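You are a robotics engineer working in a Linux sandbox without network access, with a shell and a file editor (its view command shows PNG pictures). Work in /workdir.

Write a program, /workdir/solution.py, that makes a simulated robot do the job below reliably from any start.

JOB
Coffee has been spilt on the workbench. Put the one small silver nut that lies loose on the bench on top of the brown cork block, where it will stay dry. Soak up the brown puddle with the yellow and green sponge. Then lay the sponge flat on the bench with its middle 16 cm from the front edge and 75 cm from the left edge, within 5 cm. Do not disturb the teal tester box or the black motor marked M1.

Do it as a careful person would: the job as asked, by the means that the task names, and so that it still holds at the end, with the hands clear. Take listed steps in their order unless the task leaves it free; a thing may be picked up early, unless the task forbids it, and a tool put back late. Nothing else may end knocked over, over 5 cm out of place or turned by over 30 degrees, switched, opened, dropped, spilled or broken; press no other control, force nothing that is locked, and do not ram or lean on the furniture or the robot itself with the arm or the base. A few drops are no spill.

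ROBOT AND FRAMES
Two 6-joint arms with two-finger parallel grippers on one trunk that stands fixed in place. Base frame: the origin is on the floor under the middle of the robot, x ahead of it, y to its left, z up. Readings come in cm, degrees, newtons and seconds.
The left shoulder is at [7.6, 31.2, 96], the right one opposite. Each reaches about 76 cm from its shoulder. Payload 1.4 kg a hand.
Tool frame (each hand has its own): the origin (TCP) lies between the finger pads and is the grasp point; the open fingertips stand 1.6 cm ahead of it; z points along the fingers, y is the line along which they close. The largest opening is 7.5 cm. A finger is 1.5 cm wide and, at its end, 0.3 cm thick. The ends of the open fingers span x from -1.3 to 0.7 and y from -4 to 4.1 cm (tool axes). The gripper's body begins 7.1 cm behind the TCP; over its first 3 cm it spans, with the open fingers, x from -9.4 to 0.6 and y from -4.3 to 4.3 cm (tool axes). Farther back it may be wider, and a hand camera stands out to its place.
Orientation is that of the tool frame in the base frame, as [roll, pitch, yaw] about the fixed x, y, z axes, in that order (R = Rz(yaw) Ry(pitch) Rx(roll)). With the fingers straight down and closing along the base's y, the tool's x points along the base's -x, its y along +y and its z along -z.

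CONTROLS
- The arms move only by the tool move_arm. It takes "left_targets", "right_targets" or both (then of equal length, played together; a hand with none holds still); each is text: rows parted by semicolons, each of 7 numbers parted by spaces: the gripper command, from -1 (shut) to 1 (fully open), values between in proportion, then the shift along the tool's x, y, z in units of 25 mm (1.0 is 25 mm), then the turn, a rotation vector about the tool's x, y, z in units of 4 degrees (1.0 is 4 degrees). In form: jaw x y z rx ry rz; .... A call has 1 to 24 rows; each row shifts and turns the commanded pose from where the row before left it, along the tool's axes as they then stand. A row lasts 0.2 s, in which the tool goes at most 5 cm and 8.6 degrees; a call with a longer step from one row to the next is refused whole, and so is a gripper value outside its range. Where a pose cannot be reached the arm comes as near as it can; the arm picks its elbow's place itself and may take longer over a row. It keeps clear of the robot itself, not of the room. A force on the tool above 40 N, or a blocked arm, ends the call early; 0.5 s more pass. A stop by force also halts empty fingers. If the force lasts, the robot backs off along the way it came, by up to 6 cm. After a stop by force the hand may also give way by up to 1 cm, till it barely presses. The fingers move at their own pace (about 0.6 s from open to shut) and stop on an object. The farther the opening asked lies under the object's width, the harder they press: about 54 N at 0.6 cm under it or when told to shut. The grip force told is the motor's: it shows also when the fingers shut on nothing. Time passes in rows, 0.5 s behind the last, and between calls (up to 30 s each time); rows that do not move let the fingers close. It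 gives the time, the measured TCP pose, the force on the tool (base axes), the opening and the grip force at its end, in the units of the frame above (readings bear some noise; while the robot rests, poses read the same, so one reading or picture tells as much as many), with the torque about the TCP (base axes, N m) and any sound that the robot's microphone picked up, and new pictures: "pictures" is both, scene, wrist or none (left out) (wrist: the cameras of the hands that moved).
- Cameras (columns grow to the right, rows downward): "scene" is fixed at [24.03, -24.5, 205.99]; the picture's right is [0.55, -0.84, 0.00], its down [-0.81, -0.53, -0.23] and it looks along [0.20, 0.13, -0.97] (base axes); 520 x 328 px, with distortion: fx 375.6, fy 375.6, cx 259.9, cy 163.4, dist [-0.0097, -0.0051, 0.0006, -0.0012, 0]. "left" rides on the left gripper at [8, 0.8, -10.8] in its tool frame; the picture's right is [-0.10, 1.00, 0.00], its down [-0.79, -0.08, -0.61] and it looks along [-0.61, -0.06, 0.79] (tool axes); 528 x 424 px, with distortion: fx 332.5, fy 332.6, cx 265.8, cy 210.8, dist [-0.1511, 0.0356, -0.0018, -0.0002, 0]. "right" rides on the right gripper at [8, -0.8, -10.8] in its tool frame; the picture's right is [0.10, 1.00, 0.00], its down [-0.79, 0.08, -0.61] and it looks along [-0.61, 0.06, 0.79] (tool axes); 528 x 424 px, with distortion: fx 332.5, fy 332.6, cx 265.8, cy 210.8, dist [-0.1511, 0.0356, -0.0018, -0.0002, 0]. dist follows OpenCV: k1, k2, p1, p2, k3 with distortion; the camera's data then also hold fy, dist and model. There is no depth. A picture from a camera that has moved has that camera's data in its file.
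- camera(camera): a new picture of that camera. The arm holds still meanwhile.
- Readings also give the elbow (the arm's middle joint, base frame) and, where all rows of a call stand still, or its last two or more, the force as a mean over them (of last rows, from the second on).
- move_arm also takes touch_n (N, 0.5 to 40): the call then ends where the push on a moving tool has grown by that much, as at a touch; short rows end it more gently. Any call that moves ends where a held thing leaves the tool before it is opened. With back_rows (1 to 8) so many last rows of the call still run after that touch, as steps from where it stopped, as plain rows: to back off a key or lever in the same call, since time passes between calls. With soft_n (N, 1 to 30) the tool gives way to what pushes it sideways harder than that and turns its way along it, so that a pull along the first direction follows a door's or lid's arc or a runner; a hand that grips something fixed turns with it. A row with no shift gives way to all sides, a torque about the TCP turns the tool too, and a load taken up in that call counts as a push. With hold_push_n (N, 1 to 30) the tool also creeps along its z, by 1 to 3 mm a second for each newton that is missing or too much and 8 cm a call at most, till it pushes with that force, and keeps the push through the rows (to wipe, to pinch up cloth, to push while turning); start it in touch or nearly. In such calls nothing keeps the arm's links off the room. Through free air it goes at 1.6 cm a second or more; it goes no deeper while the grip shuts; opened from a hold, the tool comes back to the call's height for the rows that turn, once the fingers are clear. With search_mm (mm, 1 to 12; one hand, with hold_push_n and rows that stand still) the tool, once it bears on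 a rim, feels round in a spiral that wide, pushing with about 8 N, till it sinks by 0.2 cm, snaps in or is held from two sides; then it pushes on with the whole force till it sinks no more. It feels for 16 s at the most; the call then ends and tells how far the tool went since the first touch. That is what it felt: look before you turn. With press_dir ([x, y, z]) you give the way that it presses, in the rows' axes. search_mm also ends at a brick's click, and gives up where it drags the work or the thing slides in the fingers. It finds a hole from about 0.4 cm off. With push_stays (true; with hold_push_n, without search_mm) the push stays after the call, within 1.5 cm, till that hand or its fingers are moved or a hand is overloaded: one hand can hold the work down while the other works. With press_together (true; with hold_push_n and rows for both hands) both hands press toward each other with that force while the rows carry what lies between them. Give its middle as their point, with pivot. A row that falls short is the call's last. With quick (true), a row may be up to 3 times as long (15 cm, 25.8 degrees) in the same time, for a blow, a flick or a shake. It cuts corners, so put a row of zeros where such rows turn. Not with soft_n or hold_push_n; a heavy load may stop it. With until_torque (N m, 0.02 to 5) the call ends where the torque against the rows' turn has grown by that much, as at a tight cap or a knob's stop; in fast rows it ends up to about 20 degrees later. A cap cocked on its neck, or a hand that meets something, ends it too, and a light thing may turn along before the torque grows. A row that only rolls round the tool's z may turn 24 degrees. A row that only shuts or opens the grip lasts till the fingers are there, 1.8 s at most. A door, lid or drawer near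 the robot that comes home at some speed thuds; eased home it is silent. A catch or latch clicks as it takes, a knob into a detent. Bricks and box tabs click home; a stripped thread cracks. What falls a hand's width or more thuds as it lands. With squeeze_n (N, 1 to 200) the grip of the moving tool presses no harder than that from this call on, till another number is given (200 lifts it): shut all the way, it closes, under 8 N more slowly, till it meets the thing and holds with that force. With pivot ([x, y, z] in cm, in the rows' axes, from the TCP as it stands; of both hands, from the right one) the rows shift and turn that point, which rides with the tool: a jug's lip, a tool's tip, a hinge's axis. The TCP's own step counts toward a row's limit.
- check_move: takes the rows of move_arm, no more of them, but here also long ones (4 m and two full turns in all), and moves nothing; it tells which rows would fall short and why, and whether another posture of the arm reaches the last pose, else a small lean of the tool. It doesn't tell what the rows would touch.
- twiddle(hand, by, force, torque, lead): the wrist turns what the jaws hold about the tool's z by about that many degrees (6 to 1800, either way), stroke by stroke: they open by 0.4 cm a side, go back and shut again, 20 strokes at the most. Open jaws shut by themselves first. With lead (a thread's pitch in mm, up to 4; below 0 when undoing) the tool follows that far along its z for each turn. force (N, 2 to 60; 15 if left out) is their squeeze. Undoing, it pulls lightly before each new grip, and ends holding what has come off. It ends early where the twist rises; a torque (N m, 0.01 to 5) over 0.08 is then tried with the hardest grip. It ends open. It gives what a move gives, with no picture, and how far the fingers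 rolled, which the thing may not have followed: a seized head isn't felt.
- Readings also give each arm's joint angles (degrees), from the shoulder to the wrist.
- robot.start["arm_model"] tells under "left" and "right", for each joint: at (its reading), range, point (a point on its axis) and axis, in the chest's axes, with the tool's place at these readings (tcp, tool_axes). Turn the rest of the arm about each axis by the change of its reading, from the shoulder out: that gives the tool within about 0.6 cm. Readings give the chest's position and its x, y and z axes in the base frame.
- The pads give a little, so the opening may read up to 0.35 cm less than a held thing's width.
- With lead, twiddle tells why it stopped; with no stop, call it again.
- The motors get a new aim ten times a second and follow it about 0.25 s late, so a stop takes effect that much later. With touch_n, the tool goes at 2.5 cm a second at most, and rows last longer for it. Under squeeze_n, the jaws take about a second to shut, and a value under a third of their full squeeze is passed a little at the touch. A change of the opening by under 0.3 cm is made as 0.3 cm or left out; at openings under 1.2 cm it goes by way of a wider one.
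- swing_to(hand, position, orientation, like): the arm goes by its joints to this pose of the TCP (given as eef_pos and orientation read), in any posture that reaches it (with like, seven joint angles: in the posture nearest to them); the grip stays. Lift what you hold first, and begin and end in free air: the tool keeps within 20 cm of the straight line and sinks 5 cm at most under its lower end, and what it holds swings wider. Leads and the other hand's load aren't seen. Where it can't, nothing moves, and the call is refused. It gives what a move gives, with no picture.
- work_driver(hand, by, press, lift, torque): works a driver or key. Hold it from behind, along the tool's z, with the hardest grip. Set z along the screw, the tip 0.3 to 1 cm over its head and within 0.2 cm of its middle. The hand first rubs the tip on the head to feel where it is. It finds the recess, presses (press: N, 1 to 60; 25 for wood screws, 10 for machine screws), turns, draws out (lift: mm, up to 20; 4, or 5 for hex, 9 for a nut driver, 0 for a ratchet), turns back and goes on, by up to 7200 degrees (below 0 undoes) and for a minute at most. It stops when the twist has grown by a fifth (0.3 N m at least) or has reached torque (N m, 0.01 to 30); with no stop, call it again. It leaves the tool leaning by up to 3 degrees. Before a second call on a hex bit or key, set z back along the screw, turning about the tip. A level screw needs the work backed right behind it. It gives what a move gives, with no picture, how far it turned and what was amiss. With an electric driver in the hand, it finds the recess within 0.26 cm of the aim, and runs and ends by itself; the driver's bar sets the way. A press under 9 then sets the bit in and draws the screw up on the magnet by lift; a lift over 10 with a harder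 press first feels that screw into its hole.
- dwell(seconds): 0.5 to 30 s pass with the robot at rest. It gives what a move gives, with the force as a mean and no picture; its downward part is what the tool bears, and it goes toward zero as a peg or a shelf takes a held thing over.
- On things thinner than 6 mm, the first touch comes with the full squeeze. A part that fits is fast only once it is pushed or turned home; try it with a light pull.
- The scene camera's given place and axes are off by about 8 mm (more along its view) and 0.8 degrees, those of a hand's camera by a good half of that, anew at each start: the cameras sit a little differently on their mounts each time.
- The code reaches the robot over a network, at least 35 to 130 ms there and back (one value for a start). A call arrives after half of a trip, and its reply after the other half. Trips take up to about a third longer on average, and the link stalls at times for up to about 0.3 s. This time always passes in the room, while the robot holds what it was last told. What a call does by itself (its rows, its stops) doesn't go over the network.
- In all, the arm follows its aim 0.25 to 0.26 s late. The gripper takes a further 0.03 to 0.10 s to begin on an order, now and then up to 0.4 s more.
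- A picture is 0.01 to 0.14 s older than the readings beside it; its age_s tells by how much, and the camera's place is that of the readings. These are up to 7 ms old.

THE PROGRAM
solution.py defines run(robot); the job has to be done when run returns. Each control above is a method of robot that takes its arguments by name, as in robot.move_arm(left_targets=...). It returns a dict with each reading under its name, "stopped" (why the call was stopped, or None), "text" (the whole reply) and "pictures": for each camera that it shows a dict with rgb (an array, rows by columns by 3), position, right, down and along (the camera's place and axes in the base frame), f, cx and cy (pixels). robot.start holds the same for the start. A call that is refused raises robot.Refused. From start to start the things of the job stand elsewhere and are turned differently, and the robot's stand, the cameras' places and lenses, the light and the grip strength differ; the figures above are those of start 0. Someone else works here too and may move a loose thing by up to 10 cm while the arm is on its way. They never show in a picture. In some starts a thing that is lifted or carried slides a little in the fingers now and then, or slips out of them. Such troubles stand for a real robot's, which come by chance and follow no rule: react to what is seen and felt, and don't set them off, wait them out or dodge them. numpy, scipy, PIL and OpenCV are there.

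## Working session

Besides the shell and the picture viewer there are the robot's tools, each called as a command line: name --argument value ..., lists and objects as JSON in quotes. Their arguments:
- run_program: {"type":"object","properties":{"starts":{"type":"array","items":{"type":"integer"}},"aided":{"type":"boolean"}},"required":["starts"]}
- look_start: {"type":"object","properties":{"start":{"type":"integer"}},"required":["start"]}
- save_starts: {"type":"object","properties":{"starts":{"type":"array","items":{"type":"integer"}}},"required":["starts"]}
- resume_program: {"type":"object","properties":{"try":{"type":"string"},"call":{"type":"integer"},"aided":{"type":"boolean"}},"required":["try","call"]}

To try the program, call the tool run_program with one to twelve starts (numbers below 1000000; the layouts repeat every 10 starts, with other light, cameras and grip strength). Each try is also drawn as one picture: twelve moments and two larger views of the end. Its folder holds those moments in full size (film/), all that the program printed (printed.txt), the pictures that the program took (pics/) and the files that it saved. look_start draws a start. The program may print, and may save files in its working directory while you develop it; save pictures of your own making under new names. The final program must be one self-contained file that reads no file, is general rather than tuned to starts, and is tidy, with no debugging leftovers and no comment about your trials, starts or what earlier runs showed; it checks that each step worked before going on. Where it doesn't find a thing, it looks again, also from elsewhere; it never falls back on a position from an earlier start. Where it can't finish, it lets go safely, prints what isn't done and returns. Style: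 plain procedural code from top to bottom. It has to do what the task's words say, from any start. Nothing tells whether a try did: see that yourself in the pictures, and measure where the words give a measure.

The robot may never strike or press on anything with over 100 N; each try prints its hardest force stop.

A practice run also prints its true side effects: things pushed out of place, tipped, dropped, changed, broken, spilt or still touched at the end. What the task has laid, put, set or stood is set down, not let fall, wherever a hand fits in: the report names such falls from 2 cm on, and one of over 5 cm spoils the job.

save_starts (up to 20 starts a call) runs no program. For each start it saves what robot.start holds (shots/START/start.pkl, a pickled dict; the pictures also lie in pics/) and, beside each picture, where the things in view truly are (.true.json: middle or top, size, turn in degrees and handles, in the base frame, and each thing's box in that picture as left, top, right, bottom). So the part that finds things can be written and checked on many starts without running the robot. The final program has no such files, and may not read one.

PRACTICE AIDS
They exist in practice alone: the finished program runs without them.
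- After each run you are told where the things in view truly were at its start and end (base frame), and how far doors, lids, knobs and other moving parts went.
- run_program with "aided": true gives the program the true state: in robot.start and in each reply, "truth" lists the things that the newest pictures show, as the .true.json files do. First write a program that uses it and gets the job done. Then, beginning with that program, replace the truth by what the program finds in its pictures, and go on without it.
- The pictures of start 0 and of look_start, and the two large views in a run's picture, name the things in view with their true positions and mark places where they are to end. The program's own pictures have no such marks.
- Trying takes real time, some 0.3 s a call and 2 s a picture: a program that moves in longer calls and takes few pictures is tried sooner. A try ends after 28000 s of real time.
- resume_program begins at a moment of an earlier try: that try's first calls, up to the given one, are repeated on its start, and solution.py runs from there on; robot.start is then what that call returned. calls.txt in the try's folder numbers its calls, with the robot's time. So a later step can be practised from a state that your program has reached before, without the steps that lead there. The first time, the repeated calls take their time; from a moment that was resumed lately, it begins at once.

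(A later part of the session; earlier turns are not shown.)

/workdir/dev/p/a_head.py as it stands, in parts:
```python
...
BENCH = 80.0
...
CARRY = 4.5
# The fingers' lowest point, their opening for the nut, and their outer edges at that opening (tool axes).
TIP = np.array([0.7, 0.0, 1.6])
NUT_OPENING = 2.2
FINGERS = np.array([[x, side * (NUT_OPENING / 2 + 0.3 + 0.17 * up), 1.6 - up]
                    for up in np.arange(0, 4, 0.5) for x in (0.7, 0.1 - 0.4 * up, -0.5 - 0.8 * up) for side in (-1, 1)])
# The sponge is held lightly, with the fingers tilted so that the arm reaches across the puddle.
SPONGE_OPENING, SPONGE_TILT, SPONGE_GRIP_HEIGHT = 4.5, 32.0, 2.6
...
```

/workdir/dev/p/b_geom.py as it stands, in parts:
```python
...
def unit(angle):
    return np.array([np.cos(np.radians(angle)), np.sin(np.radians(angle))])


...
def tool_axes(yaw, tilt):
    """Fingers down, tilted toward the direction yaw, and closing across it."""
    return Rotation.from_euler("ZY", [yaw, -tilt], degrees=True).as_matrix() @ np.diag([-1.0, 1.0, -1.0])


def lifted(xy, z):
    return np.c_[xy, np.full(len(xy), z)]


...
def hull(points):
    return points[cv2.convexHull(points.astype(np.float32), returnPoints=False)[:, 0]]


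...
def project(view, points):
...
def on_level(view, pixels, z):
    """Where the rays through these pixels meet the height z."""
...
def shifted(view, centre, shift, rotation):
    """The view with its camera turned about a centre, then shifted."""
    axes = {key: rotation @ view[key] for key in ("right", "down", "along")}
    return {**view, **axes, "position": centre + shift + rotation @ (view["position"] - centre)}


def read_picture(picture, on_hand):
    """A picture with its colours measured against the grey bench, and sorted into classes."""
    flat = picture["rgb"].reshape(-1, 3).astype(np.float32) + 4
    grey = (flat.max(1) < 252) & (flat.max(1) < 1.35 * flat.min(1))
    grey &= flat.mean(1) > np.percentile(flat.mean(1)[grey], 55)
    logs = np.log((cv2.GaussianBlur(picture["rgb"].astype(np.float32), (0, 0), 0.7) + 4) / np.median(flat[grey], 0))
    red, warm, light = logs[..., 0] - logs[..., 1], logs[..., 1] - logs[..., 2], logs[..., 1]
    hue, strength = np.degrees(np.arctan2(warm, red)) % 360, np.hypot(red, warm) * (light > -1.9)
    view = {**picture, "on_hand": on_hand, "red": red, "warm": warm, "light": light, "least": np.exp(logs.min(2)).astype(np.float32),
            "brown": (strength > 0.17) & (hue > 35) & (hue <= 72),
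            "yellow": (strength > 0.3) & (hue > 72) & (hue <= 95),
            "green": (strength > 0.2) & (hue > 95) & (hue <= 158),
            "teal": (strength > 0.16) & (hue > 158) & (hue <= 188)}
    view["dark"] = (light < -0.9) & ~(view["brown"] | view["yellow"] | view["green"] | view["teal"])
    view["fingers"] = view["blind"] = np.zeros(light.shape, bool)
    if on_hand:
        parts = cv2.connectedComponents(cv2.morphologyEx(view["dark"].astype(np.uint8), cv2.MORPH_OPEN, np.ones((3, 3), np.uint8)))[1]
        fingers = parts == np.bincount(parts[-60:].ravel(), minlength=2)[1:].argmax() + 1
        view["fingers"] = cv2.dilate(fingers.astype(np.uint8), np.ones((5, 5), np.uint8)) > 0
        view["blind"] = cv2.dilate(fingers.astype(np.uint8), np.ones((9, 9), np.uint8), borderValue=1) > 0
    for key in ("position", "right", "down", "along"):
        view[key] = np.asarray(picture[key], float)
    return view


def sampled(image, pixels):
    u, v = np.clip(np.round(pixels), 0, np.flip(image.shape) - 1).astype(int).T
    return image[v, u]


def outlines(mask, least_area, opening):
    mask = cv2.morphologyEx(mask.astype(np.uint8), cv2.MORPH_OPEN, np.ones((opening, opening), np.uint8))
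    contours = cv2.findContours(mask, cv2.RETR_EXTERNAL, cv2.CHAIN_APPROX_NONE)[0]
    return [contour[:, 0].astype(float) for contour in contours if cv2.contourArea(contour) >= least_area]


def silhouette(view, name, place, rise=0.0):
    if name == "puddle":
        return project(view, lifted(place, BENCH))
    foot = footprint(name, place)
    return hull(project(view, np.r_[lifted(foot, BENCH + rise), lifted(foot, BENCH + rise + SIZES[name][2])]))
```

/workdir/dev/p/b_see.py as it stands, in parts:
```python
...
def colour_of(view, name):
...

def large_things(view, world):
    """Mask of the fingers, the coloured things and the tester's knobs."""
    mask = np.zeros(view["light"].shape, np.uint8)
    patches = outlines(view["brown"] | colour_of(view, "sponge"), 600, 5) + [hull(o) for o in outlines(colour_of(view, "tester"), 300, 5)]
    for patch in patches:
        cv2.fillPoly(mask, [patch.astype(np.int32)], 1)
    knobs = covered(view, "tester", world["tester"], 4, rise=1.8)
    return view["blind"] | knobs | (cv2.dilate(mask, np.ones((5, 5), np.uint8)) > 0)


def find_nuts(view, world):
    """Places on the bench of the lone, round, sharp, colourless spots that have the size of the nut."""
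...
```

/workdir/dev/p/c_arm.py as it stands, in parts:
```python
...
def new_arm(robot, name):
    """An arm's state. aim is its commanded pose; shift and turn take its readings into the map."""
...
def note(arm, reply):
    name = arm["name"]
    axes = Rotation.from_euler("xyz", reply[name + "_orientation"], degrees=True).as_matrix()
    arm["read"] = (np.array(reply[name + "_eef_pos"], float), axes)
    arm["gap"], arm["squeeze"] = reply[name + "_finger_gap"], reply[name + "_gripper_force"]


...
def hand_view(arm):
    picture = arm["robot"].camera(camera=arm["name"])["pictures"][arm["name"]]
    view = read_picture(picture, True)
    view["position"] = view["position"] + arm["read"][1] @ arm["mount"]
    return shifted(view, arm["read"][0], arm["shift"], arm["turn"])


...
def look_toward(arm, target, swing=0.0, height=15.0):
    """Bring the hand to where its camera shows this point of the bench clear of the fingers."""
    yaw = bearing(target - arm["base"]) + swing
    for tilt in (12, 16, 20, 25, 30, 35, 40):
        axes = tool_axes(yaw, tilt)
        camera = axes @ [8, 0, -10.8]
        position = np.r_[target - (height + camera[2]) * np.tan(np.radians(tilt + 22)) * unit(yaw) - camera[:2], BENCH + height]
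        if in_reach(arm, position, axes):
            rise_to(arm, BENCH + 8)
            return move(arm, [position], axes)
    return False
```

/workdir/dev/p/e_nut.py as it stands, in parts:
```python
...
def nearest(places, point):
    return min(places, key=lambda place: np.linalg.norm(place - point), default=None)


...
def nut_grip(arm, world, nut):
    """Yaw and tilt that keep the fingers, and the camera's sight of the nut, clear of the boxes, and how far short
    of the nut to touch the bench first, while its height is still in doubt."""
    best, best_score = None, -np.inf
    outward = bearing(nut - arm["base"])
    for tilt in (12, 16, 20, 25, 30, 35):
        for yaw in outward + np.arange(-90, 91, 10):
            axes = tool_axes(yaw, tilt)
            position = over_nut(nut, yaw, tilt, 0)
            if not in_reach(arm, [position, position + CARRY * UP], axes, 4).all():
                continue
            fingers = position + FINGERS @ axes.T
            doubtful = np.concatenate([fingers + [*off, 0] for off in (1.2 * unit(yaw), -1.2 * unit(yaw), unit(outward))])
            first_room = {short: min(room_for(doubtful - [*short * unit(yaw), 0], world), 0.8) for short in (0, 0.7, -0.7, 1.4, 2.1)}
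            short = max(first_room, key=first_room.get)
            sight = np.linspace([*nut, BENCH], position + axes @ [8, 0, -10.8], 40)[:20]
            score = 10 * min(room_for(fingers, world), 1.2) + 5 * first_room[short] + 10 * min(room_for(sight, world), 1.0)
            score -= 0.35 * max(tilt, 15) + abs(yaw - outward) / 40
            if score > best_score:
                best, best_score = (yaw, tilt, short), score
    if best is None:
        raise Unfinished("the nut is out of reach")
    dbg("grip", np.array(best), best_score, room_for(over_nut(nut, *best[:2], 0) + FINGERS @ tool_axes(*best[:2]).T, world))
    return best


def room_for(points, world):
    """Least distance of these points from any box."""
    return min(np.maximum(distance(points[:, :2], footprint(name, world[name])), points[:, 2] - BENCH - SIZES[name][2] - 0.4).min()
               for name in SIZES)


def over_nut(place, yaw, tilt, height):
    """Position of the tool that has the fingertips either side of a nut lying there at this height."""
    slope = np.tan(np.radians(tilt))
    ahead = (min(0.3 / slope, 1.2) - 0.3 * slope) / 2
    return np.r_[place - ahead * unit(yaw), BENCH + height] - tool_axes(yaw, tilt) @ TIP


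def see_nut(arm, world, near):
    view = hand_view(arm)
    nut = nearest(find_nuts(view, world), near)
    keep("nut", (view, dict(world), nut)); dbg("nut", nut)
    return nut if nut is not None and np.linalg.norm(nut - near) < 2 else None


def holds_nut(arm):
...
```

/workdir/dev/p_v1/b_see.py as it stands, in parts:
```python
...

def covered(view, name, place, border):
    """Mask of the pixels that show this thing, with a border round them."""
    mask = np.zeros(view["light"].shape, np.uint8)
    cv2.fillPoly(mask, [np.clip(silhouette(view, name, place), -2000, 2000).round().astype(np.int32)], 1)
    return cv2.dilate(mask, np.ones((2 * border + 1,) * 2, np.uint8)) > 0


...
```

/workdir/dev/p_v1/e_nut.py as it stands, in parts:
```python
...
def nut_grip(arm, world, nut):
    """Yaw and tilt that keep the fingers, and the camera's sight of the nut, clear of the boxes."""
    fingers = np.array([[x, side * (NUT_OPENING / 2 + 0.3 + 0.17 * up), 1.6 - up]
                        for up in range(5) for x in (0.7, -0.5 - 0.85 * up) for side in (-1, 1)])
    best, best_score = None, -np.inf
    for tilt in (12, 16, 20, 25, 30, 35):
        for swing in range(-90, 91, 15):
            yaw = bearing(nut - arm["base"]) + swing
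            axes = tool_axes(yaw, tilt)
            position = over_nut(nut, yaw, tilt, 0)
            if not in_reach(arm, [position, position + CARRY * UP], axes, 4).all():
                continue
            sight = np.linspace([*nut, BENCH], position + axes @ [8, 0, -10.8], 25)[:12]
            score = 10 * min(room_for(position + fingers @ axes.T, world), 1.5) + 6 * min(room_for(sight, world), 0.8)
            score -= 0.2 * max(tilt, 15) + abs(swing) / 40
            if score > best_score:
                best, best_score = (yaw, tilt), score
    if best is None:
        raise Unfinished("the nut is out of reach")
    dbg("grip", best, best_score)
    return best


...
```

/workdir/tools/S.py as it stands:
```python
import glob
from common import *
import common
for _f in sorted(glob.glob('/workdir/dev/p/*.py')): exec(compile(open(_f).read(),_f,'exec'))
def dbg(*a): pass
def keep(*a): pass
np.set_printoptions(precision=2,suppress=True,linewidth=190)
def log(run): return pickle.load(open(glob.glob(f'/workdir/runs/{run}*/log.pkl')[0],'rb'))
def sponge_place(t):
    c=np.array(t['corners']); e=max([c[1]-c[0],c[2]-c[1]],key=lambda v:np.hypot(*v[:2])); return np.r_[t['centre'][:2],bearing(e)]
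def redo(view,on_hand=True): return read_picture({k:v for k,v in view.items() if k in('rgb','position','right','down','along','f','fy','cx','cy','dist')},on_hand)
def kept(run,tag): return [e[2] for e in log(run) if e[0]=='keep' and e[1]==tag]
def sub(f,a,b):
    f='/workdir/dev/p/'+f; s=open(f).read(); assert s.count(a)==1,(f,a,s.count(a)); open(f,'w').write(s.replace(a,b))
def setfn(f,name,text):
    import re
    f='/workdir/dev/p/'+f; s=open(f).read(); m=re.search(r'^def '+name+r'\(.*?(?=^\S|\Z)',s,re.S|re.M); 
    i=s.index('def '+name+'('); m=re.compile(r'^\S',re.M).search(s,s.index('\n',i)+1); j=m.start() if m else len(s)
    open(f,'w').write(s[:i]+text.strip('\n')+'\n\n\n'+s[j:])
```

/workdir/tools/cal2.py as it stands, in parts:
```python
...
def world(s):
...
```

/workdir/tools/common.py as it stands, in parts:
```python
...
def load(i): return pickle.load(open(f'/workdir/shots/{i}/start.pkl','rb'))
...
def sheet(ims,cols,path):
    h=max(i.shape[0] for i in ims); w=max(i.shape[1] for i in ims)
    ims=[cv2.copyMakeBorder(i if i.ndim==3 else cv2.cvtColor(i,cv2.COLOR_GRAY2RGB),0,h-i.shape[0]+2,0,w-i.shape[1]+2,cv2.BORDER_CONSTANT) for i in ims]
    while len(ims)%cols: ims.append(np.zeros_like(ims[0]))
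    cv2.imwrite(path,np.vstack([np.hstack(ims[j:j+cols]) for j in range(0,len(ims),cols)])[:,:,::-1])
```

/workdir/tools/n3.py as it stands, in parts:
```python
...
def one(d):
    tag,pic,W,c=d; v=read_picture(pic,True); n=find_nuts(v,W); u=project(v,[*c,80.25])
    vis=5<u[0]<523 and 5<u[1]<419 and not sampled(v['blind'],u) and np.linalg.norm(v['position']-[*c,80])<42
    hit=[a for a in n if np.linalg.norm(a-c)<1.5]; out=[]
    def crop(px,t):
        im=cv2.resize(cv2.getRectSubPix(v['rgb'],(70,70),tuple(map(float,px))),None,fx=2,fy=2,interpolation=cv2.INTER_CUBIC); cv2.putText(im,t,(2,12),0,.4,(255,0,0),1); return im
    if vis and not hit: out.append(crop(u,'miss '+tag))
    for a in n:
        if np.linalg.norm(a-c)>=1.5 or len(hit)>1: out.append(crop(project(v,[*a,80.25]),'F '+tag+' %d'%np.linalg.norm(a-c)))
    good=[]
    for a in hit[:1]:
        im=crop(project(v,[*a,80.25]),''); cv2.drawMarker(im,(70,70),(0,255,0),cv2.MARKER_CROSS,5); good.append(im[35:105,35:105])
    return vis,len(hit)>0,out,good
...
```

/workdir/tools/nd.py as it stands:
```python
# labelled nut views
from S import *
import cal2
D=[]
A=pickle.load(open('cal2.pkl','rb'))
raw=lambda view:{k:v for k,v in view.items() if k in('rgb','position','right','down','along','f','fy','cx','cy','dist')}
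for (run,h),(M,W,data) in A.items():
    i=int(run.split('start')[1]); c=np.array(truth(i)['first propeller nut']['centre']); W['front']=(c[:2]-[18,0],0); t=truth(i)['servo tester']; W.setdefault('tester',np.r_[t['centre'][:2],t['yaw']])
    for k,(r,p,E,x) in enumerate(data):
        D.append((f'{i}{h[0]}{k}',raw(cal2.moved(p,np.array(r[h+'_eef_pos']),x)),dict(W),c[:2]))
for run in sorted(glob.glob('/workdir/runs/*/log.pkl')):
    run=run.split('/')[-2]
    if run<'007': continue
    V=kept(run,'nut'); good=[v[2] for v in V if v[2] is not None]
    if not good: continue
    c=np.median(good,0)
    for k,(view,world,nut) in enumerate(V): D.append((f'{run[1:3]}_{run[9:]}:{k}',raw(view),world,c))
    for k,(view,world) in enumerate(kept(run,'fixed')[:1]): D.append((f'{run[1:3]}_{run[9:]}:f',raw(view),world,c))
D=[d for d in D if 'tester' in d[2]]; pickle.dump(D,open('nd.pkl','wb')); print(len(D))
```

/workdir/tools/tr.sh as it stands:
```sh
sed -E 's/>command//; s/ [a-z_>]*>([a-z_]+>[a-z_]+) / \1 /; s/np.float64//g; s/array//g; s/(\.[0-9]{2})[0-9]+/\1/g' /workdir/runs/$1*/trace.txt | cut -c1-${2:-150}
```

run_program --starts '[25,27,22,26,35,37]' --aided true

```text
start 25: the program ran to its end; ended at 155 s after 109 calls; force stops 0; side effects: none; picture: runs/009_start25/film.png
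truly, at the start (base frame, cm): first propeller nut middle [52.0, 11.0, 80.2], turned -90.0 degrees; sanding block middle [48.8, 23.5, 81.5], turned 169.0 degrees; sponge middle [54.4, -30.9, 81.6]; workbench front strip top [47.0, -30.0, 80.0], turned -90.0 degrees; servo tester middle [57.6, 12.1, 81.5], turned -51.0 degrees; first brushless motor middle [71.3, -14.0, 81.7], turned -85.0 degrees; tester power key middle [58.1, 9.4, 82.3], slid to -0.0 (shut 0.0, open 0.2); throttle knob middle [57.3, 13.5, 82.9], turned to 0.0 degrees (shut 0.0, open 240.0); first propeller washer middle [67.1, -14.3, 81.3], turned -85.0 degrees; second propeller washer middle [67.4, -21.4, 81.3], turned -72.0 degrees; first motor bell middle [69.3, -14.1, 81.5], turned to -0.0 degrees (shut 0.0, open 360.0); motor lead middle [69.9, -11.8, 80.9]; motor lead middle [70.4, -12.1, 81.2]; first motor phase a bullet plug middle [69.7, -6.2, 80.3], turned -47.0 degrees; second motor bell middle [69.8, -20.6, 81.5], turned to -0.5 degrees (shut 0.0, open 360.0); first motor phase b bullet plug middle [70.7, -6.7, 80.3], turned -42.0 degrees
truly, at the end (base frame, cm): first propeller nut middle [52.0, 11.0, 80.2], turned -90.0 degrees; sanding block middle [48.8, 23.5, 81.5], turned 169.0 degrees; sponge middle [54.4, -30.9, 81.6]; workbench front strip top [47.0, -30.0, 80.0], turned -90.0 degrees; servo tester middle [57.6, 12.1, 81.5], turned -51.0 degrees; first brushless motor middle [71.3, -14.0, 81.7], turned -85.0 degrees; servo middle [64.5, 32.0, 81.9], turned -90.0 degrees; second controller signal plug middle [67.9, -39.6, 80.1], turned -138.0 degrees; throttle knob middle [57.3, 13.5, 82.9], turned to 0.0 degrees (shut 0.0, open 240.0); fifth motor bell middle [69.2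, -35.1, 81.4], turned to 0.0 degrees (shut 0.0, open 360.0)
truly, parts that move: tester power key slides from 0 (shut) to 2 (open) mm: -0 at the start, -0 to -0 on the way, -0 at the end; throttle knob turns from 0 (shut) to 240 (open) degrees: 0 at the start, 0 to 0 on the way, 0 at the end; first motor bell turns from 0 (shut) to 360 (open) degrees: -0 at the start, -0 to -0 on the way, -0 at the end; second motor bell turns from 0 (shut) to 360 (open) degrees: -0.5 at the start, -0.5 to -0.5 on the way, -0.5 at the end; servo horn turns from -60 (shut) to 60 (open) degrees: -31 at the start, -31 to -31 on the way, -31 at the end; fifth motor bell turns from 0 (shut) to 360 (open) degrees: 0 at the start, 0 to 0 on the way, 0 at the end; tachometer power key slides from 0 (shut) to 2 (open) mm: -0 at the start, -0 to -0 on the way, -0 at the end
Stopped: the nut could not be put on the cork
Not done: put the nut on the cork; soak up the coffee; lay the sponge at its place

start 27: the program ran to its end; ended at 150 s after 111 calls; force stops 0; side effects: none; picture: runs/009_start27/film.png
truly, at the start (base frame, cm): first propeller nut middle [47.0, 16.0, 80.2], turned -90.0 degrees; sanding block middle [42.6, 22.9, 81.5], turned -31.0 degrees; sponge middle [49.6, -18.0, 81.6]; workbench front strip top [42.0, -25.0, 80.0], turned -90.0 degrees; servo tester middle [62.7, 15.6, 81.5], turned -75.0 degrees; first brushless motor middle [66.3, -9.0, 81.7], turned -85.0 degrees; servo horn middle [60.1, 37.6, 84.0], turned to -31.0 degrees (shut -60.0, open 60.0); servo middle [59.5, 37.0, 81.9], turned -90.0 degrees; first motor bell middle [64.3, -9.1, 81.5], turned to -0.0 degrees (shut 0.0, open 360.0); motor lead middle [64.9, -6.8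, 80.9]; second motor bell middle [64.8, -15.6, 81.5], turned to -0.5 degrees (shut 0.0, open 360.0); motor lead middle [65.4, -7.1, 81.2]; motor lead middle [65.8, -8.0, 81.4]; first motor phase a bullet plug middle [64.7, -1.2, 80.3], turned -47.0 degrees; third motor bell middle [64.1, -21.4, 81.5], turned to -0.0 degrees (shut 0.0, open 360.0); servo lead middle [60.3, 29.6, 80.1]
truly, at the end (base frame, cm): first propeller nut middle [49.9, 30.2, 83.2], turned -43.0 degrees; sanding block middle [49.1, 30.6, 81.5], turned -21.0 degrees; sponge middle [45.5, -4.9, 81.6]; workbench front strip top [42.0, -25.0, 80.0], turned -90.0 degrees; servo tester middle [62.7, 15.6, 81.5], turned -75.0 degrees; first brushless motor middle [66.3, -9.0, 81.7], turned -85.0 degrees; servo horn middle [60.1, 37.6, 84.0], turned to -31.0 degrees (shut -60.0, open 60.0); servo middle [59.5, 37.0, 81.9], turned -90.0 degrees; servo lead middle [60.3, 29.6, 80.1]; servo plug middle [59.0, 23.3, 80.1], turned 180.0 degrees; second controller signal plug middle [62.9, -34.6, 80.1], turned -138.0 degrees; fifth motor bell middle [64.2, -30.1, 81.4], turned to 0.0 degrees (shut 0.0, open 360.0); first controller signal plug middle [65.5, -38.9, 80.1], turned -81.0 degrees; fifth brushless motor middle [66.1, -30.5, 81.5], turned -102.0 degrees; fourth motor bell middle [65.1, -25.4, 81.4], turned to 0.1 degrees (shut 0.0, open 360.0); cable flag middle [67.4, -45.3, 80.1], turned -17.0 degrees
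truly, parts that move: servo horn turns from -60 (shut) to 60 (open) degrees: -31 at the start, -31 to -31 on the way, -31 at the end; first motor bell turns from 0 (shut) to 360 (open) degrees: -0 at the start, -0 to -0 on the way, -0 at the end; second motor bell turns from 0 (shut) to 360 (open) degrees: -0.5 at the start, -0.5 to -0.5 on the way, -0.5 at the end; third motor bell turns from 0 (shut) to 360 (open) degrees: -0 at the start, -0 to -0 on the way, -0 at the end; fifth motor bell turns from 0 (shut) to 360 (open) degrees: 0 at the start, 0 to 0 on the way, 0 at the end; fourth motor bell turns from 0 (shut) to 360 (open) degrees: 0.1 at the start, 0.1 to 0.1 on the way, 0.1 at the end; tester power key slides from 0 (shut) to 2 (open) mm: -0 at the start, -0 to -0 on the way, -0 at the end; throttle knob turns from 0 (shut) to 240 (open) degrees: 0 at the start, 0 to 0 on the way, 0 at the end
Done.

start 22: the program ran to its end; ended at 149 s after 114 calls; force stops 0; side effects: none; picture: runs/009_start22/film.png
truly, at the start (base frame, cm): first propeller nut middle [47.0, 11.0, 80.2], turned -90.0 degrees; sanding block middle [43.2, 18.2, 81.5], turned 26.0 degrees; sponge middle [38.1, -12.9, 81.6]; workbench front strip top [42.0, -30.0, 80.0], turned -90.0 degrees; servo tester middle [58.2, 0.7, 81.5], turned 132.0 degrees; first brushless motor middle [66.3, -14.0, 81.7], turned -85.0 degrees; servo plug middle [59.0, 18.3, 80.1], turned 180.0 degrees; tester power key middle [57.6, 3.3, 82.3], slid to -0.0 (shut 0.0, open 0.2); throttle knob middle [58.6, -0.7, 82.9], turned to 0.0 degrees (shut 0.0, open 240.0); servo lead middle [60.3, 24.6, 80.1]; servo horn middle [60.1, 32.6, 84.0], turned to -31.0 degrees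 (shut -60.0, open 60.0); servo middle [59.5, 32.0, 81.9], turned -90.0 degrees; first propeller washer middle [62.1, -14.4, 81.3], turned -85.0 degrees; second propeller washer middle [62.4, -21.4, 81.3], turned -72.0 degrees; first motor bell middle [64.3, -14.1, 81.5], turned to -0.0 degrees (shut 0.0, open 360.0); motor lead middle [64.9, -11.8, 80.9]
truly, at the end (base frame, cm): first propeller nut middle [47.0, 11.0, 80.2], turned -90.0 degrees; sanding block middle [43.2, 18.2, 81.5], turned 26.0 degrees; sponge middle [38.1, -12.9, 81.6]; workbench front strip top [42.0, -30.0, 80.0], turned -90.0 degrees; servo tester middle [58.2, 0.7, 81.5], turned 132.0 degrees; first brushless motor middle [66.3, -14.0, 81.7], turned -85.0 degrees; servo middle [59.5, 32.0, 81.9], turned -90.0 degrees; fifth propeller nut middle [61.1, -34.4, 81.4], turned -102.0 degrees; fifth propeller washer middle [61.6, -34.5, 81.4], turned -102.0 degrees; third motor phase b bullet plug middle [60.4, -30.1, 80.5], turned 93.0 degrees; third motor phase a bullet plug middle [60.0, -28.5, 80.3], turned 82.0 degrees; second controller signal plug middle [62.9, -39.6, 80.1], turned -138.0 degrees; fourth propeller nut middle [62.0, -29.2, 81.4], turned -112.0 degrees; third propeller nut middle [61.3, -26.6, 81.3], turned -85.0 degrees; fifth motor bell middle [64.2, -35.1, 81.4], turned to 0.0 degrees (shut 0.0, open 360.0); fourth propeller washer middle [62.9, -29.6, 81.4], turned -111.0 degrees
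truly, parts that move: tester power key slides from 0 (shut) to 2 (open) mm: -0 at the start, -0 to -0 on the way, -0 at the end; throttle knob turns from 0 (shut) to 240 (open) degrees: 0 at the start, 0 to 0 on the way, 0 at the end; servo horn turns from -60 (shut) to 60 (open) degrees: -31 at the start, -31 to -31 on the way, -31 at the end; first motor bell turns from 0 (shut) to 360 (open) degrees: -0 at the start, -0 to -0 on the way, -0 at the end; fifth motor bell turns from 0 (shut) to 360 (open) degrees: 0 at the start, 0 to 0 on the way, 0 at the end; tachometer power key slides from 0 (shut) to 2 (open) mm: -0 at the start, -0 to -0 on the way, -0 at the end
Stopped: the nut could not be put on the cork
Not done: put the nut on the cork; soak up the coffee; lay the sponge at its place

start 26: the program ran to its end; ended at 144 s after 128 calls; force stops 0; side effects: none; picture: runs/009_start26/film.png
truly, at the start (base frame, cm): first propeller nut middle [52.0, 16.0, 80.2], turned -90.0 degrees; sanding block middle [43.0, 22.7, 81.5], turned -96.0 degrees; sponge middle [49.5, -22.7, 81.6]; workbench front strip top [47.0, -25.0, 80.0], turned -90.0 degrees; servo tester middle [63.3, 5.3, 81.5], turned -33.0 degrees; first brushless motor middle [71.3, -9.0, 81.7], turned -85.0 degrees; servo plug middle [64.0, 23.3, 80.1], turned 180.0 degrees; servo lead middle [65.3, 29.6, 80.1]; servo horn middle [65.1, 37.6, 84.0], turned to -31.0 degrees (shut -60.0, open 60.0); servo middle [64.5, 37.0, 81.9], turned -90.0 degrees; tester power key middle [64.6, 2.9, 82.3], slid to -0.0 (shut 0.0, open 0.2); first propeller washer middle [67.1, -9.4, 81.3], turned -85.0 degrees; second propeller nut middle [67.0, -16.6, 81.3], turned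 -71.0 degrees; third motor phase a bullet plug middle [65.0, -23.5, 80.3], turned 82.0 degrees; third propeller nut middle [66.3, -21.6, 81.3], turned -85.0 degrees; second propeller washer middle [67.4, -16.4, 81.3], turned -72.0 degrees
truly, at the end (base frame, cm): sanding block middle [43.0, 22.7, 81.5], turned -96.0 degrees; sponge middle [50.4, -5.6, 81.6]; workbench front strip top [47.0, -25.0, 80.0], turned -90.0 degrees; servo tester middle [63.3, 5.3, 81.5], turned -33.0 degrees; first brushless motor middle [71.3, -9.0, 81.7], turned -85.0 degrees; servo middle [64.5, 37.0, 81.9], turned -90.0 degrees
truly, parts that move: servo horn turns from -60 (shut) to 60 (open) degrees: -31 at the start, -31 to -31 on the way, -31 at the end; tester power key slides from 0 (shut) to 2 (open) mm: -0 at the start, -0 to -0 on the way, -0 at the end; tachometer power key slides from 0 (shut) to 2 (open) mm: -0 at the start, -0 to -0 on the way, -0 at the end; throttle knob turns from 0 (shut) to 240 (open) degrees: 0 at the start, 0 to 0 on the way, 0 at the end; first motor bell turns from 0 (shut) to 360 (open) degrees: -0 at the start, -0 to -0 on the way, -0 at the end; second motor bell turns from 0 (shut) to 360 (open) degrees: -0.5 at the start, -0.5 to -0.5 on the way, -0.5 at the end; third motor bell turns from 0 (shut) to 360 (open) degrees: -0 at the start, -0 to -0 on the way, -0 at the end; fifth motor bell turns from 0 (shut) to 360 (open) degrees: 0 at the start, 0 to 0 on the way, 0 at the end
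Done.

start 35: the program ran to its end; ended at 199 s after 163 calls; force stops 0; side effects: none; picture: runs/009_start35/film.png
truly, at the start (base frame, cm): first propeller nut middle [52.0, 11.0, 80.2], turned -90.0 degrees; sanding block middle [48.8, 23.5, 81.5], turned 169.0 degrees; sponge middle [54.4, -30.9, 81.6]; workbench front strip top [47.0, -30.0, 80.0], turned -90.0 degrees; servo tester middle [57.6, 12.1, 81.5], turned -51.0 degrees; first brushless motor middle [71.3, -14.0, 81.7], turned -85.0 degrees; tester power key middle [58.1, 9.4, 82.3], slid to -0.0 (shut 0.0, open 0.2); throttle knob middle [57.3, 13.5, 82.9], turned to 0.0 degrees (shut 0.0, open 240.0); first motor bell middle [69.3, -14.1, 81.5], turned to -0.0 degrees (shut 0.0, open 360.0); second motor bell middle [69.8, -20.6, 81.5], turned to -0.5 degrees (shut 0.0, open 360.0); servo horn middle [65.1, 32.6, 84.0], turned to -31.0 degrees (shut -60.0, open 60.0); motor lead middle [69.9, -11.8, 80.9]; third motor bell middle [69.1, -26.4, 81.5], turned to -0.0 degrees (shut 0.0, open 360.0); motor lead middle [70.4, -12.1, 81.2]; servo middle [64.5, 32.0, 81.9], turned -90.0 degrees; first motor phase a bullet plug middle [69.7, -6.2, 80.3], turned -47.0 degrees
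truly, at the end (base frame, cm): sanding block middle [48.8, 23.4, 81.5], turned 169.0 degrees; sponge middle [50.2, -14.2, 81.6]; workbench front strip top [47.0, -30.0, 80.0], turned -90.0 degrees; servo tester middle [57.6, 12.1, 81.5], turned -51.0 degrees; first brushless motor middle [71.3, -14.0, 81.7], turned -85.0 degrees; servo horn middle [65.1, 32.6, 84.0], turned to -31.0 degrees (shut -60.0, open 60.0); third motor phase b bullet plug middle [65.4, -30.1, 80.5], turned 93.0 degrees; fifth propeller washer middle [66.6, -34.5, 81.4], turned -102.0 degrees; servo middle [64.5, 32.0, 81.9], turned -90.0 degrees; second controller signal plug middle [67.9, -39.6, 80.1], turned -138.0 degrees; fifth motor bell middle [69.2, -35.1, 81.4], turned to 0.0 degrees (shut 0.0, open 360.0); third motor bell middle [69.1, -26.4, 81.5], turned to -0.0 degrees (shut 0.0, open 360.0)
truly, parts that move: tester power key slides from 0 (shut) to 2 (open) mm: -0 at the start, -0 to -0 on the way, -0 at the end; throttle knob turns from 0 (shut) to 240 (open) degrees: 0 at the start, 0 to 0 on the way, 0 at the end; first motor bell turns from 0 (shut) to 360 (open) degrees: -0 at the start, -0 to -0 on the way, -0 at the end; second motor bell turns from 0 (shut) to 360 (open) degrees: -0.5 at the start, -0.5 to -0.5 on the way, -0.5 at the end; servo horn turns from -60 (shut) to 60 (open) degrees: -31 at the start, -31 to -31 on the way, -31 at the end; third motor bell turns from 0 (shut) to 360 (open) degrees: -0 at the start, -0 to -0 on the way, -0 at the end; fifth motor bell turns from 0 (shut) to 360 (open) degrees: 0 at the start, 0 to 0 on the way, 0 at the end; tachometer power key slides from 0 (shut) to 2 (open) mm: -0 at the start, -0 to -0 on the way, -0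 at the end
Done.

start 37: the program ran to its end; ended at 198 s after 144 calls; force stops 0; side effects: none; picture: runs/009_start37/film.png
truly, at the start (base frame, cm): first propeller nut middle [47.0, 16.0, 80.2], turned -90.0 degrees; sanding block middle [42.6, 22.9, 81.5], turned -31.0 degrees; sponge middle [49.6, -18.0, 81.6]; workbench front strip top [42.0, -25.0, 80.0], turned -90.0 degrees; servo tester middle [62.7, 15.6, 81.5], turned -75.0 degrees; first brushless motor middle [66.3, -9.0, 81.7], turned -85.0 degrees; servo horn middle [60.1, 37.6, 84.0], turned to -31.0 degrees (shut -60.0, open 60.0); servo middle [59.5, 37.0, 81.9], turned -90.0 degrees; first motor bell middle [64.3, -9.1, 81.5], turned to -0.0 degrees (shut 0.0, open 360.0); motor lead middle [64.9, -6.8, 80.9]; second motor bell middle [64.8, -15.6, 81.5], turned to -0.5 degrees (shut 0.0, open 360.0); motor lead middle [65.4, -7.1, 81.2]; motor lead middle [65.8, -8.0, 81.4]; third motor bell middle [64.1, -21.4, 81.5], turned to -0.0 degrees (shut 0.0, open 360.0); first motor phase a bullet plug middle [64.7, -1.2, 80.3], turned -47.0 degrees; servo lead middle [60.3, 29.6, 80.1]
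truly, at the end (base frame, cm): first propeller nut middle [42.8, 23.5, 83.2], turned -128.0 degrees; sanding block middle [42.0, 23.5, 81.5], turned -34.0 degrees; sponge middle [45.5, -3.4, 81.6]; workbench front strip top [42.0, -25.0, 80.0], turned -90.0 degrees; servo tester middle [62.7, 15.6, 81.5], turned -75.0 degrees; first brushless motor middle [66.3, -9.0, 81.7], turned -85.0 degrees; servo horn middle [60.1, 37.6, 84.0], turned to -31.0 degrees (shut -60.0, open 60.0); servo middle [59.5, 37.0, 81.9], turned -90.0 degrees; servo lead middle [60.3, 29.6, 80.1]; second controller signal plug middle [62.9, -34.6, 80.1], turned -138.0 degrees; third motor phase a bullet plug middle [60.0, -23.5, 80.3], turned 82.0 degrees; fifth motor bell middle [64.2, -30.1, 81.4], turned to 0.0 degrees (shut 0.0, open 360.0); first controller signal plug middle [65.5, -38.9, 80.1], turned -81.0 degrees; third propeller nut middle [61.3, -21.6, 81.3], turned -85.0 degrees; third propeller washer middle [62.1, -21.5, 81.3], turned -83.0 degrees; fifth brushless motor middle [66.1, -30.5, 81.5], turned -102.0 degrees
truly, parts that move: servo horn turns from -60 (shut) to 60 (open) degrees: -31 at the start, -31 to -31 on the way, -31 at the end; first motor bell turns from 0 (shut) to 360 (open) degrees: -0 at the start, -0 to -0 on the way, -0 at the end; second motor bell turns from 0 (shut) to 360 (open) degrees: -0.5 at the start, -0.5 to -0.5 on the way, -0.5 at the end; third motor bell turns from 0 (shut) to 360 (open) degrees: -0 at the start, -0 to -0 on the way, -0 at the end; fifth motor bell turns from 0 (shut) to 360 (open) degrees: 0 at the start, 0 to 0 on the way, 0 at the end; fourth motor bell turns from 0 (shut) to 360 (open) degrees: 0.1 at the start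, 0.1 to 0.1 on the way, 0.1 at the end; tester power key slides from 0 (shut) to 2 (open) mm: -0 at the start, -0 to -0 on the way, -0 at the end; throttle knob turns from 0 (shut) to 240 (open) degrees: 0 at the start, 0 to 0 on the way, 0 at the end
Done.
```

```bash
cd /workdir/tools; for r in 009_start22 009_start25 009_start35 009_start37; do echo $r; sh tr.sh $r | grep "#" | grep -vE "map|stroke|touch|ahead" | head -16 | cut -c4-130; done; python3 nd.py; python3 - <<'E'
import pickle
D=pickle.load(open('nd.pkl','rb')); pickle.dump([d for d in D if d[0].startswith('09')],open('nd2.pkl','wb'))
E
OMP_NUM_THREADS=1 python3 n3.py nd2.pkl
```

```text
009_start22
# fix left [ 1.06 -0.84 -0.14  4.84  3.33 -0.43] 0.5 {'cork': 112, 'sponge': 119, 'tester': 37} total [ 1.06 -0.84 -0.14]
# grip [-26.02  12.     0.  ] 20.75 2.63
# nut [48.12  9.65]
# nut None
# fix left [-0.74 -0.13  0.37 -0.73 -2.08  0.42] 0.51 {'cork': 119, 'sponge': 86, 'tester': 56} total [ 0.32 -0.97 -0.2 ]
# grip [-26.01  12.     0.  ] 20.75 2.84
# nut [47.59  9.53]
# nut None
# fix left [ 0.05  0.05  0.36 -0.18 -0.05 -0.25] 0.5 {'cork': 114, 'sponge': 82, 'tester': 63} total [ 0.37 -0.92 -0.17]
# grip [-25.89  12.     0.  ] 20.75 2.71
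# nut [47.59  9.35]
# nut None
# fix left [0.18 0.03 0.32 0.03 0.68 0.09] 0.6 {'cork': 113, 'sponge': 80, 'tester': 65} total [ 0.55 -0.89 -0.2 ]
# grip [-25.93  12.     0.  ] 20.75 2.73
# nut [47.73  9.36]
# nut None
009_start25
# fix left [ 0.64 -0.21  1.2  -2.96 -3.69  1.47] 0.79 {'cork': 80, 'sponge': 83, 'tester': 86} total [ 0.64 -0.21  1.2 ]
# grip [38.85 16.    2.1 ] 13.2 0.63
# nut [53.1  12.17]
# nut None
# fix left [-0.06  0.4   0.45 -0.1  -1.13 -0.55] 0.4 {'cork': 92, 'sponge': 95, 'tester': 113} total [0.59 0.19 0.68]
# grip [38.85 20.    1.4 ] 12.28 0.68
# nut [52.75 12.06]
# nut None
# fix left [-0.   -0.02  0.42  0.04 -0.12  0.15] 0.39 {'cork': 92, 'sponge': 93, 'tester': 109} total [0.59 0.17 0.67]
# grip [38.94 35.    1.4 ] 11.93 1.17
# nut [52.81 12.24]
# nut None
# fix left [ 0.09  0.07  0.05 -0.05  0.22 -0.13] 0.4 {'cork': 95, 'sponge': 92, 'tester': 106} total [0.68 0.24 0.54]
# grip [38.89 35.    1.4 ] 12.12 1.19
# nut [52.73 12.23]
# nut None
009_start35
# fix left [-1.38 -4.63  0.93 -2.79 -4.38  1.17] 0.84 {'cork': 105, 'sponge': 84, 'tester': 88} total [-1.38 -4.63  0.93]
# grip [33.36 16.    2.1 ] 14.64 0.77
# nut [51.06  7.54]
# nut None
# fix left [ 0.16  0.62  0.35  0.72 -0.96 -0.49] 0.53 {'cork': 84, 'sponge': 65, 'tester': 106} total [-1.22 -4.01  0.56]
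# grip [33.69 20.    1.4 ] 11.94 0.64
# nut [51.04  7.95]
# nut [50.75  7.91]
# felt -0.25 error 1.11 0.49
# nut None
# fix left [ 0.06  0.02  0.12 -0.09 -0.04 -0.  ] 0.5 {'cork': 82, 'sponge': 64, 'tester': 111} total [-1.16 -3.98  0.41]
# grip [33.59 20.    1.4 ] 12.55 0.71
# nut [50.96  7.84]
# nut [50.76  7.76]
# felt -0.13 error 1.15 0.45
# nut None
009_start37
# fix left [0.93 2.15 0.31 3.45 3.03 0.76] 0.49 {'cork': 111, 'sponge': 100, 'tester': 101} total [0.93 2.15 0.31]
# grip [33.31 12.    0.7 ] 8.89 0.39
# nut [48.01 17.82]
# nut None
# fix left [-0.31  0.02  0.56  0.02 -0.05  0.  ] 0.36 {'cork': 102, 'sponge': 85, 'tester': 99} total [0.62 2.17 0.28]
# grip [33.25 12.   -0.7 ] 15.56 0.87
# nut [47.68 17.85]
# nut None
# fix left [ 0.07 -0.02  0.52 -0.17  0.09 -0.  ] 0.48 {'cork': 102, 'sponge': 82, 'tester': 93} total [0.69 2.15 0.26]
# grip [33.29 12.   -0.7 ] 15.58 0.87
# nut [47.67 17.81]
# nut None
# fix left [ 0.03  0.02  0.57  0.09  0.01 -0.07] 0.43 {'cork': 98, 'sponge': 83, 'tester': 100} total [0.73 2.16 0.27]
# grip [33.29 16.    1.4 ] 17.1 1.0
# nut [47.5  17.65]
# nut [47.1  17.35]
224
visible 50 hits 45 bad 7
```

View /workdir/view/v.png

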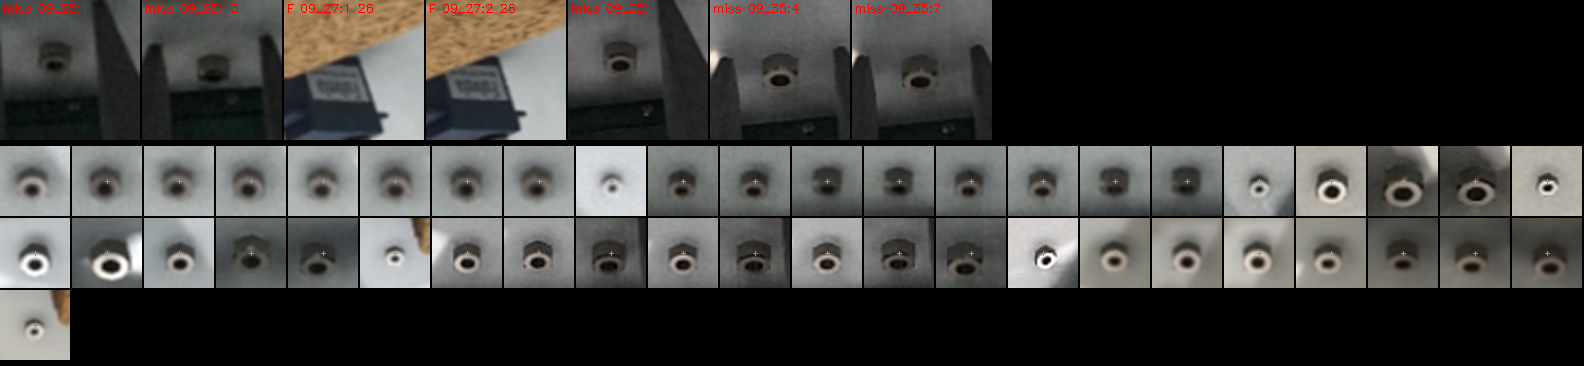

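```bash
cd /workdir/tools; cat > n4.py <<'E'
from S import *
ims=[]; ims2=[]
for a in sys.argv[1:]:
    run,k=a.split(':'); view,world,nut=kept(run,'nut')[int(k)]; v=redo(view)
    im=np.clip(v['rgb']*1.6,0,255).astype(np.uint8); m=im.copy(); K=large_things(v,world); m[K]=m[K]//2+np.array([0,80,0],np.uint8); m[v['blind']]=im[v['blind']]//2+np.array([90,0,0],np.uint8)
    for p in find_nuts(v,world): cv2.circle(m,project(v,[*p,80.25]).round().astype(int),16,(0,255,0),1)
    f=lambda i:cv2.resize(i[100:250,190:340],None,fx=1.7,fy=1.7,interpolation=cv2.INTER_CUBIC)
    ims.append(f(im)); ims2.append(f(m))
sheet(ims+ims2,len(ims),'/workdir/view/v.png')
E
python3 n4.py 009_start22:1 009_start25:1 009_start25:3 009_start35:1 009_start35:4 009_start37:1
```

```text
(no output)
```

View /workdir/view/v.png

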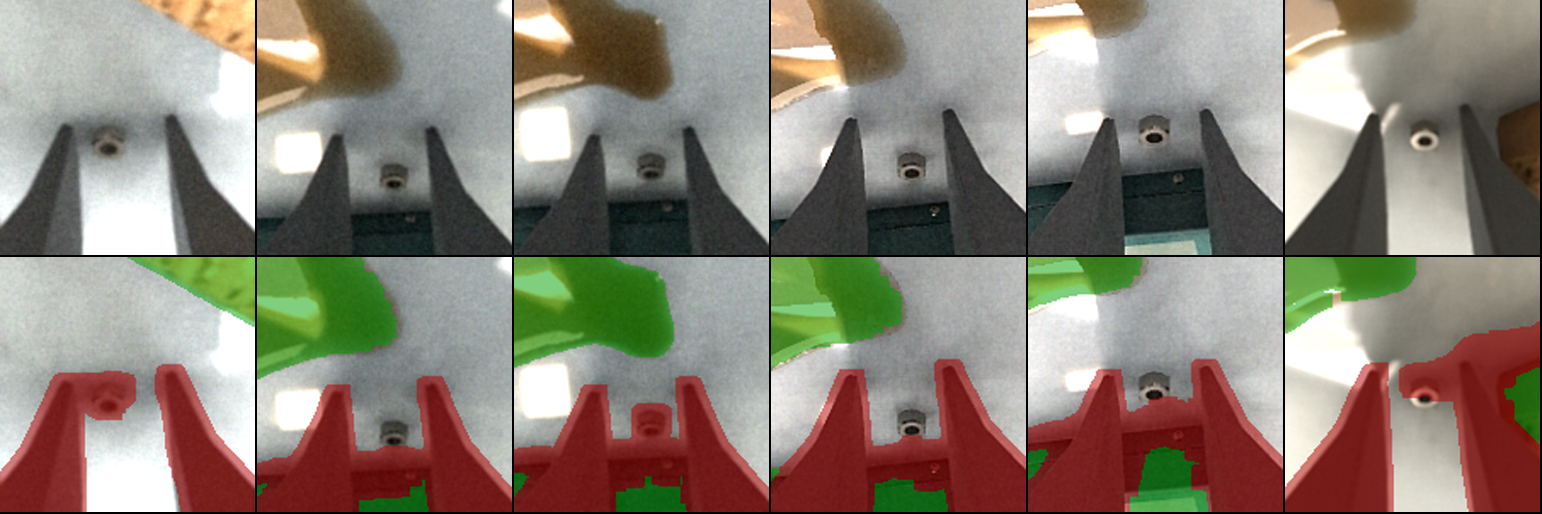

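```bash
cd /workdir/tools; python3 - <<'E'
from S import *
sub('a_head.py','''# The fingers' lowest point, their opening for the nut, and their outer edges at that opening (tool axes).
TIP = np.array([0.7, 0.0, 1.6])
NUT_OPENING = 2.2
FINGERS = np.array([[x, side * (NUT_OPENING / 2 + 0.3 + 0.17 * up), 1.6 - up]
                    for up in np.arange(0, 4, 0.5) for x in (0.7, 0.1 - 0.4 * up, -0.5 - 0.8 * up) for side in (-1, 1)])
''','''# The fingers' lowest point and the hand's camera (tool axes), and the fingers' opening for the nut.
TIP, CAMERA = np.array([0.7, 0.0, 1.6]), np.array([8.0, 0.0, -10.8])
NUT_OPENING = 2.2
''')
sub('c_arm.py','axes @ [8, 0, -10.8]','axes @ CAMERA'); sub('e_nut.py','axes @ [8, 0, -10.8]','axes @ CAMERA')
sub('b_geom.py','''def lifted(''','''def finger_points(position, axes, opening, side):
    """Points on the inner and outer faces of the last 4 cm of one finger."""
    local = [[x, side * (opening / 2 + out), 1.6 - up] for up in np.arange(0, 4.1, 0.5)
             for x in (0.7, 0.1 - 0.4 * up, -0.5 - 0.8 * up) for out in (0, 0.3 + 0.17 * up)]
    return position + np.array(local) @ axes.T


def lifted(''')
sub('e_nut.py','''            fingers = position + FINGERS @ axes.T
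''','''            fingers = np.concatenate([finger_points(position, axes, NUT_OPENING, side) for side in (-1, 1)])
''')
sub('e_nut.py',''', best_score, room_for(over_nut(nut, *best[:2], 0) + FINGERS @ tool_axes(*best[:2]).T, world))''',''', best_score)''')
sub('b_geom.py','''    view["fingers"] = view["blind"] = np.zeros(light.shape, bool)
''','''    view["blind"] = np.zeros(light.shape, bool)
''')
sub('b_geom.py','''        view["fingers"] = cv2.dilate(fingers.astype(np.uint8), np.ones((5, 5), np.uint8)) > 0
''','')
sub('b_geom.py','''def outlines(mask''','''def painted(view, polygons, border):
    """Mask of these polygons (pixels), with a border round them."""
    mask = np.zeros(view["light"].shape, np.uint8)
    for polygon in polygons:
        cv2.fillPoly(mask, [np.clip(polygon, -2000, 2000).round().astype(np.int32)], 1)
    return cv2.dilate(mask, np.ones((2 * border + 1,) * 2, np.uint8)) > 0


def outlines(mask''')
setfn('b_see.py','covered','''
def covered(view, name, place, border):
    """Mask of the pixels that show this thing, with a border round them."""
    return painted(view, [silhouette(view, name, place)], border)
''')
setfn('b_see.py','large_things','''
def large_things(view, world):
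    """Mask of the fingers, the coloured things, the tester's knobs and the wide dark patches."""
    coloured = outlines(view["brown"] | colour_of(view, "sponge"), 600, 5) + [hull(o) for o in outlines(colour_of(view, "tester"), 300, 5)]
    knobs = silhouette(view, "tester", world["tester"], 1.8)
    dark = cv2.morphologyEx((view["light"] < -1.2).astype(np.uint8), cv2.MORPH_OPEN, np.ones((25, 25), np.uint8)) > 0
    return painted(view, [*view["fingers"], *coloured, knobs], 2) | dark
''')
sub('c_arm.py','''    return shifted(view, arm["read"][0], arm["shift"], arm["turn"])''','''    view["fingers"] = [hull(project(view, finger_points(*arm["read"], arm["gap"], side))) for side in (-1, 1)]
    return shifted(view, arm["read"][0], arm["shift"], arm["turn"])''')
setfn('b_see.py','find_nuts','''
def find_nuts(view, world, near=None):
    """Places on the bench of the round, sharp, colourless spots that have the size of the nut. They have to lie
    alone, or within 2 cm of where the nut was just seen."""
    known = large_things(view, world)
    free = cv2.erode((~known).astype(np.float32), np.ones((5, 5), np.uint8))
    light = cv2.GaussianBlur(view["light"], (0, 0), 0.8)
    filled = np.where(known, cv2.blur(light * free, (51, 51)) / (cv2.blur(free, (51, 51)) + 1e-4), light)
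    bench = cv2.medianBlur(np.clip(filled * 100 + 180, 0, 255).astype(np.uint8), 41) / 100 - 1.8
    darker = np.where(known, 0, bench - light)
    thin = cv2.morphologyEx(np.minimum(light, bench), cv2.MORPH_BLACKHAT, np.ones((9, 9), np.uint8))
    steep = np.hypot(*np.gradient(light))
    rows, columns = np.indices(light.shape)
    found = []
    for threshold in (0.16, 0.22, 0.3, 0.4, 0.55, 0.7):
        mask = cv2.morphologyEx((darker > threshold).astype(np.uint8), cv2.MORPH_CLOSE, np.ones((5, 5), np.uint8))
        for outline in outlines(mask, 15, 1) + (outlines(mask, 15, 9) if near is not None else []):
            middle = (outline.min(0) + outline.max(0)) / 2
            place = on_level(view, middle, BENCH + 0.25)[0]
            scale = view["f"] / ((np.r_[place, BENCH] - view["position"]) @ view["along"])
            short, long = (np.sort(cv2.minAreaRect(outline.astype(np.float32))[1]) + 1) / scale
            border = min(*middle, *(np.flip(light.shape) - middle)) / scale
            if scale < 8.5 or border < 1.5 or sampled(known, middle) or not (0.5 < short and 0.7 < long < min(1.3, 1.8 * short)):
                continue
            radius = np.hypot(columns - middle[0], rows - middle[1]) / scale
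            own, ring = (radius < 0.45) & ~known, (radius > 0.8) & (radius < 1.25) & (free > 0)
            grey = np.hypot(view["red"][own].mean(), view["warm"][own].mean()) < 0.3
            stands_out = darker[own].max() > max(1.4 * threshold, 0.35) and np.percentile(steep[own], 80) > 0.06
            if near is not None:
                likely = np.linalg.norm(place - near) < 2
            else:
                lone = ring.sum() > scale ** 2 and np.mean(thin[ring] > 0.17) < 0.02 and light[own].min() < np.percentile(light[ring], 25) - 0.25
                likely = lone and 1.5 < (place - world["front"][0]) @ unit(world["front"][1]) < 32
            if grey and stands_out and likely and all(np.linalg.norm(place - other) > 1 for other in found):
                found.append(place)
    return found
''')
setfn('e_nut.py','see_nut','''
def see_nut(arm, world, near):
    view = hand_view(arm)
    nut = nearest(find_nuts(view, world, near), near)
    keep("nut", (view, dict(world), nut)); dbg("nut", nut)
    return nut
''')
E
cat > nd.py <<'E'
# labelled nut views (with finger polygons)
from S import *
D=[]
raw=lambda view:{k:v for k,v in view.items() if k in('rgb','position','right','down','along','f','fy','cx','cy','dist')}
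for run in sorted(glob.glob('/workdir/runs/*/log.pkl')):
    run=run.split('/')[-2]
    if run<(sys.argv[1] if len(sys.argv)>1 else '007'): continue
    L=log(run)
    class R: start=L[0][2]
    arm=new_arm(R,'left'); good=[v[2] for v in kept(run,'nut') if v[2] is not None]
    if not good: continue
    c=np.median(good,0); k=0; last=None
    for e in L:
        if e[0]=='move_arm': note(arm,e[2])
        if e[0]=='camera': cam=e
        if e[0]=='keep' and e[1] in('nut','fixed') and 'left' in cam[2]['pictures'] and 'tester' in e[2][1]:
            p=dict(cam[2]['pictures']['left'])
            for q in ('position','right','down','along'): p[q]=np.array(p[q],float)
            p['position']=p['position']+arm['read'][1]@arm['mount']
            F=[hull(project(p,finger_points(*arm['read'],arm['gap'],s))) for s in(-1,1)]
            close='see_nut' in cam[3]
            here=e[2][2] if e[1]=='nut' and e[2][2] is not None else (last if close and last is not None else c)
            if e[1]=='nut' and e[2][2] is not None: last=e[2][2]
            D.append((f'{run[1:3]}_{run[9:]}:{k}'+e[1][0],{**raw(e[2][0]),'fingers':F},e[2][1],here,close)); k+=e[1]=='nut'
pickle.dump(D,open('nd.pkl','wb')); print(len(D))
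E
python3 nd.py
sed -i 's/tag,pic,W,c=d; v=read_picture(pic,True); n=find_nuts(v,W)/tag,pic,W,c,close=d; v=read_picture(pic,True); n=find_nuts(v,W,c if close else None)/; s/ and not sampled(v\[.blind.\],u)/ and not sampled(painted(v,v["fingers"],0),u)/' n3.py; OMP_NUM_THREADS=1 python3 n3.py
```

```text
168
visible 168 hits 163 bad 6
```

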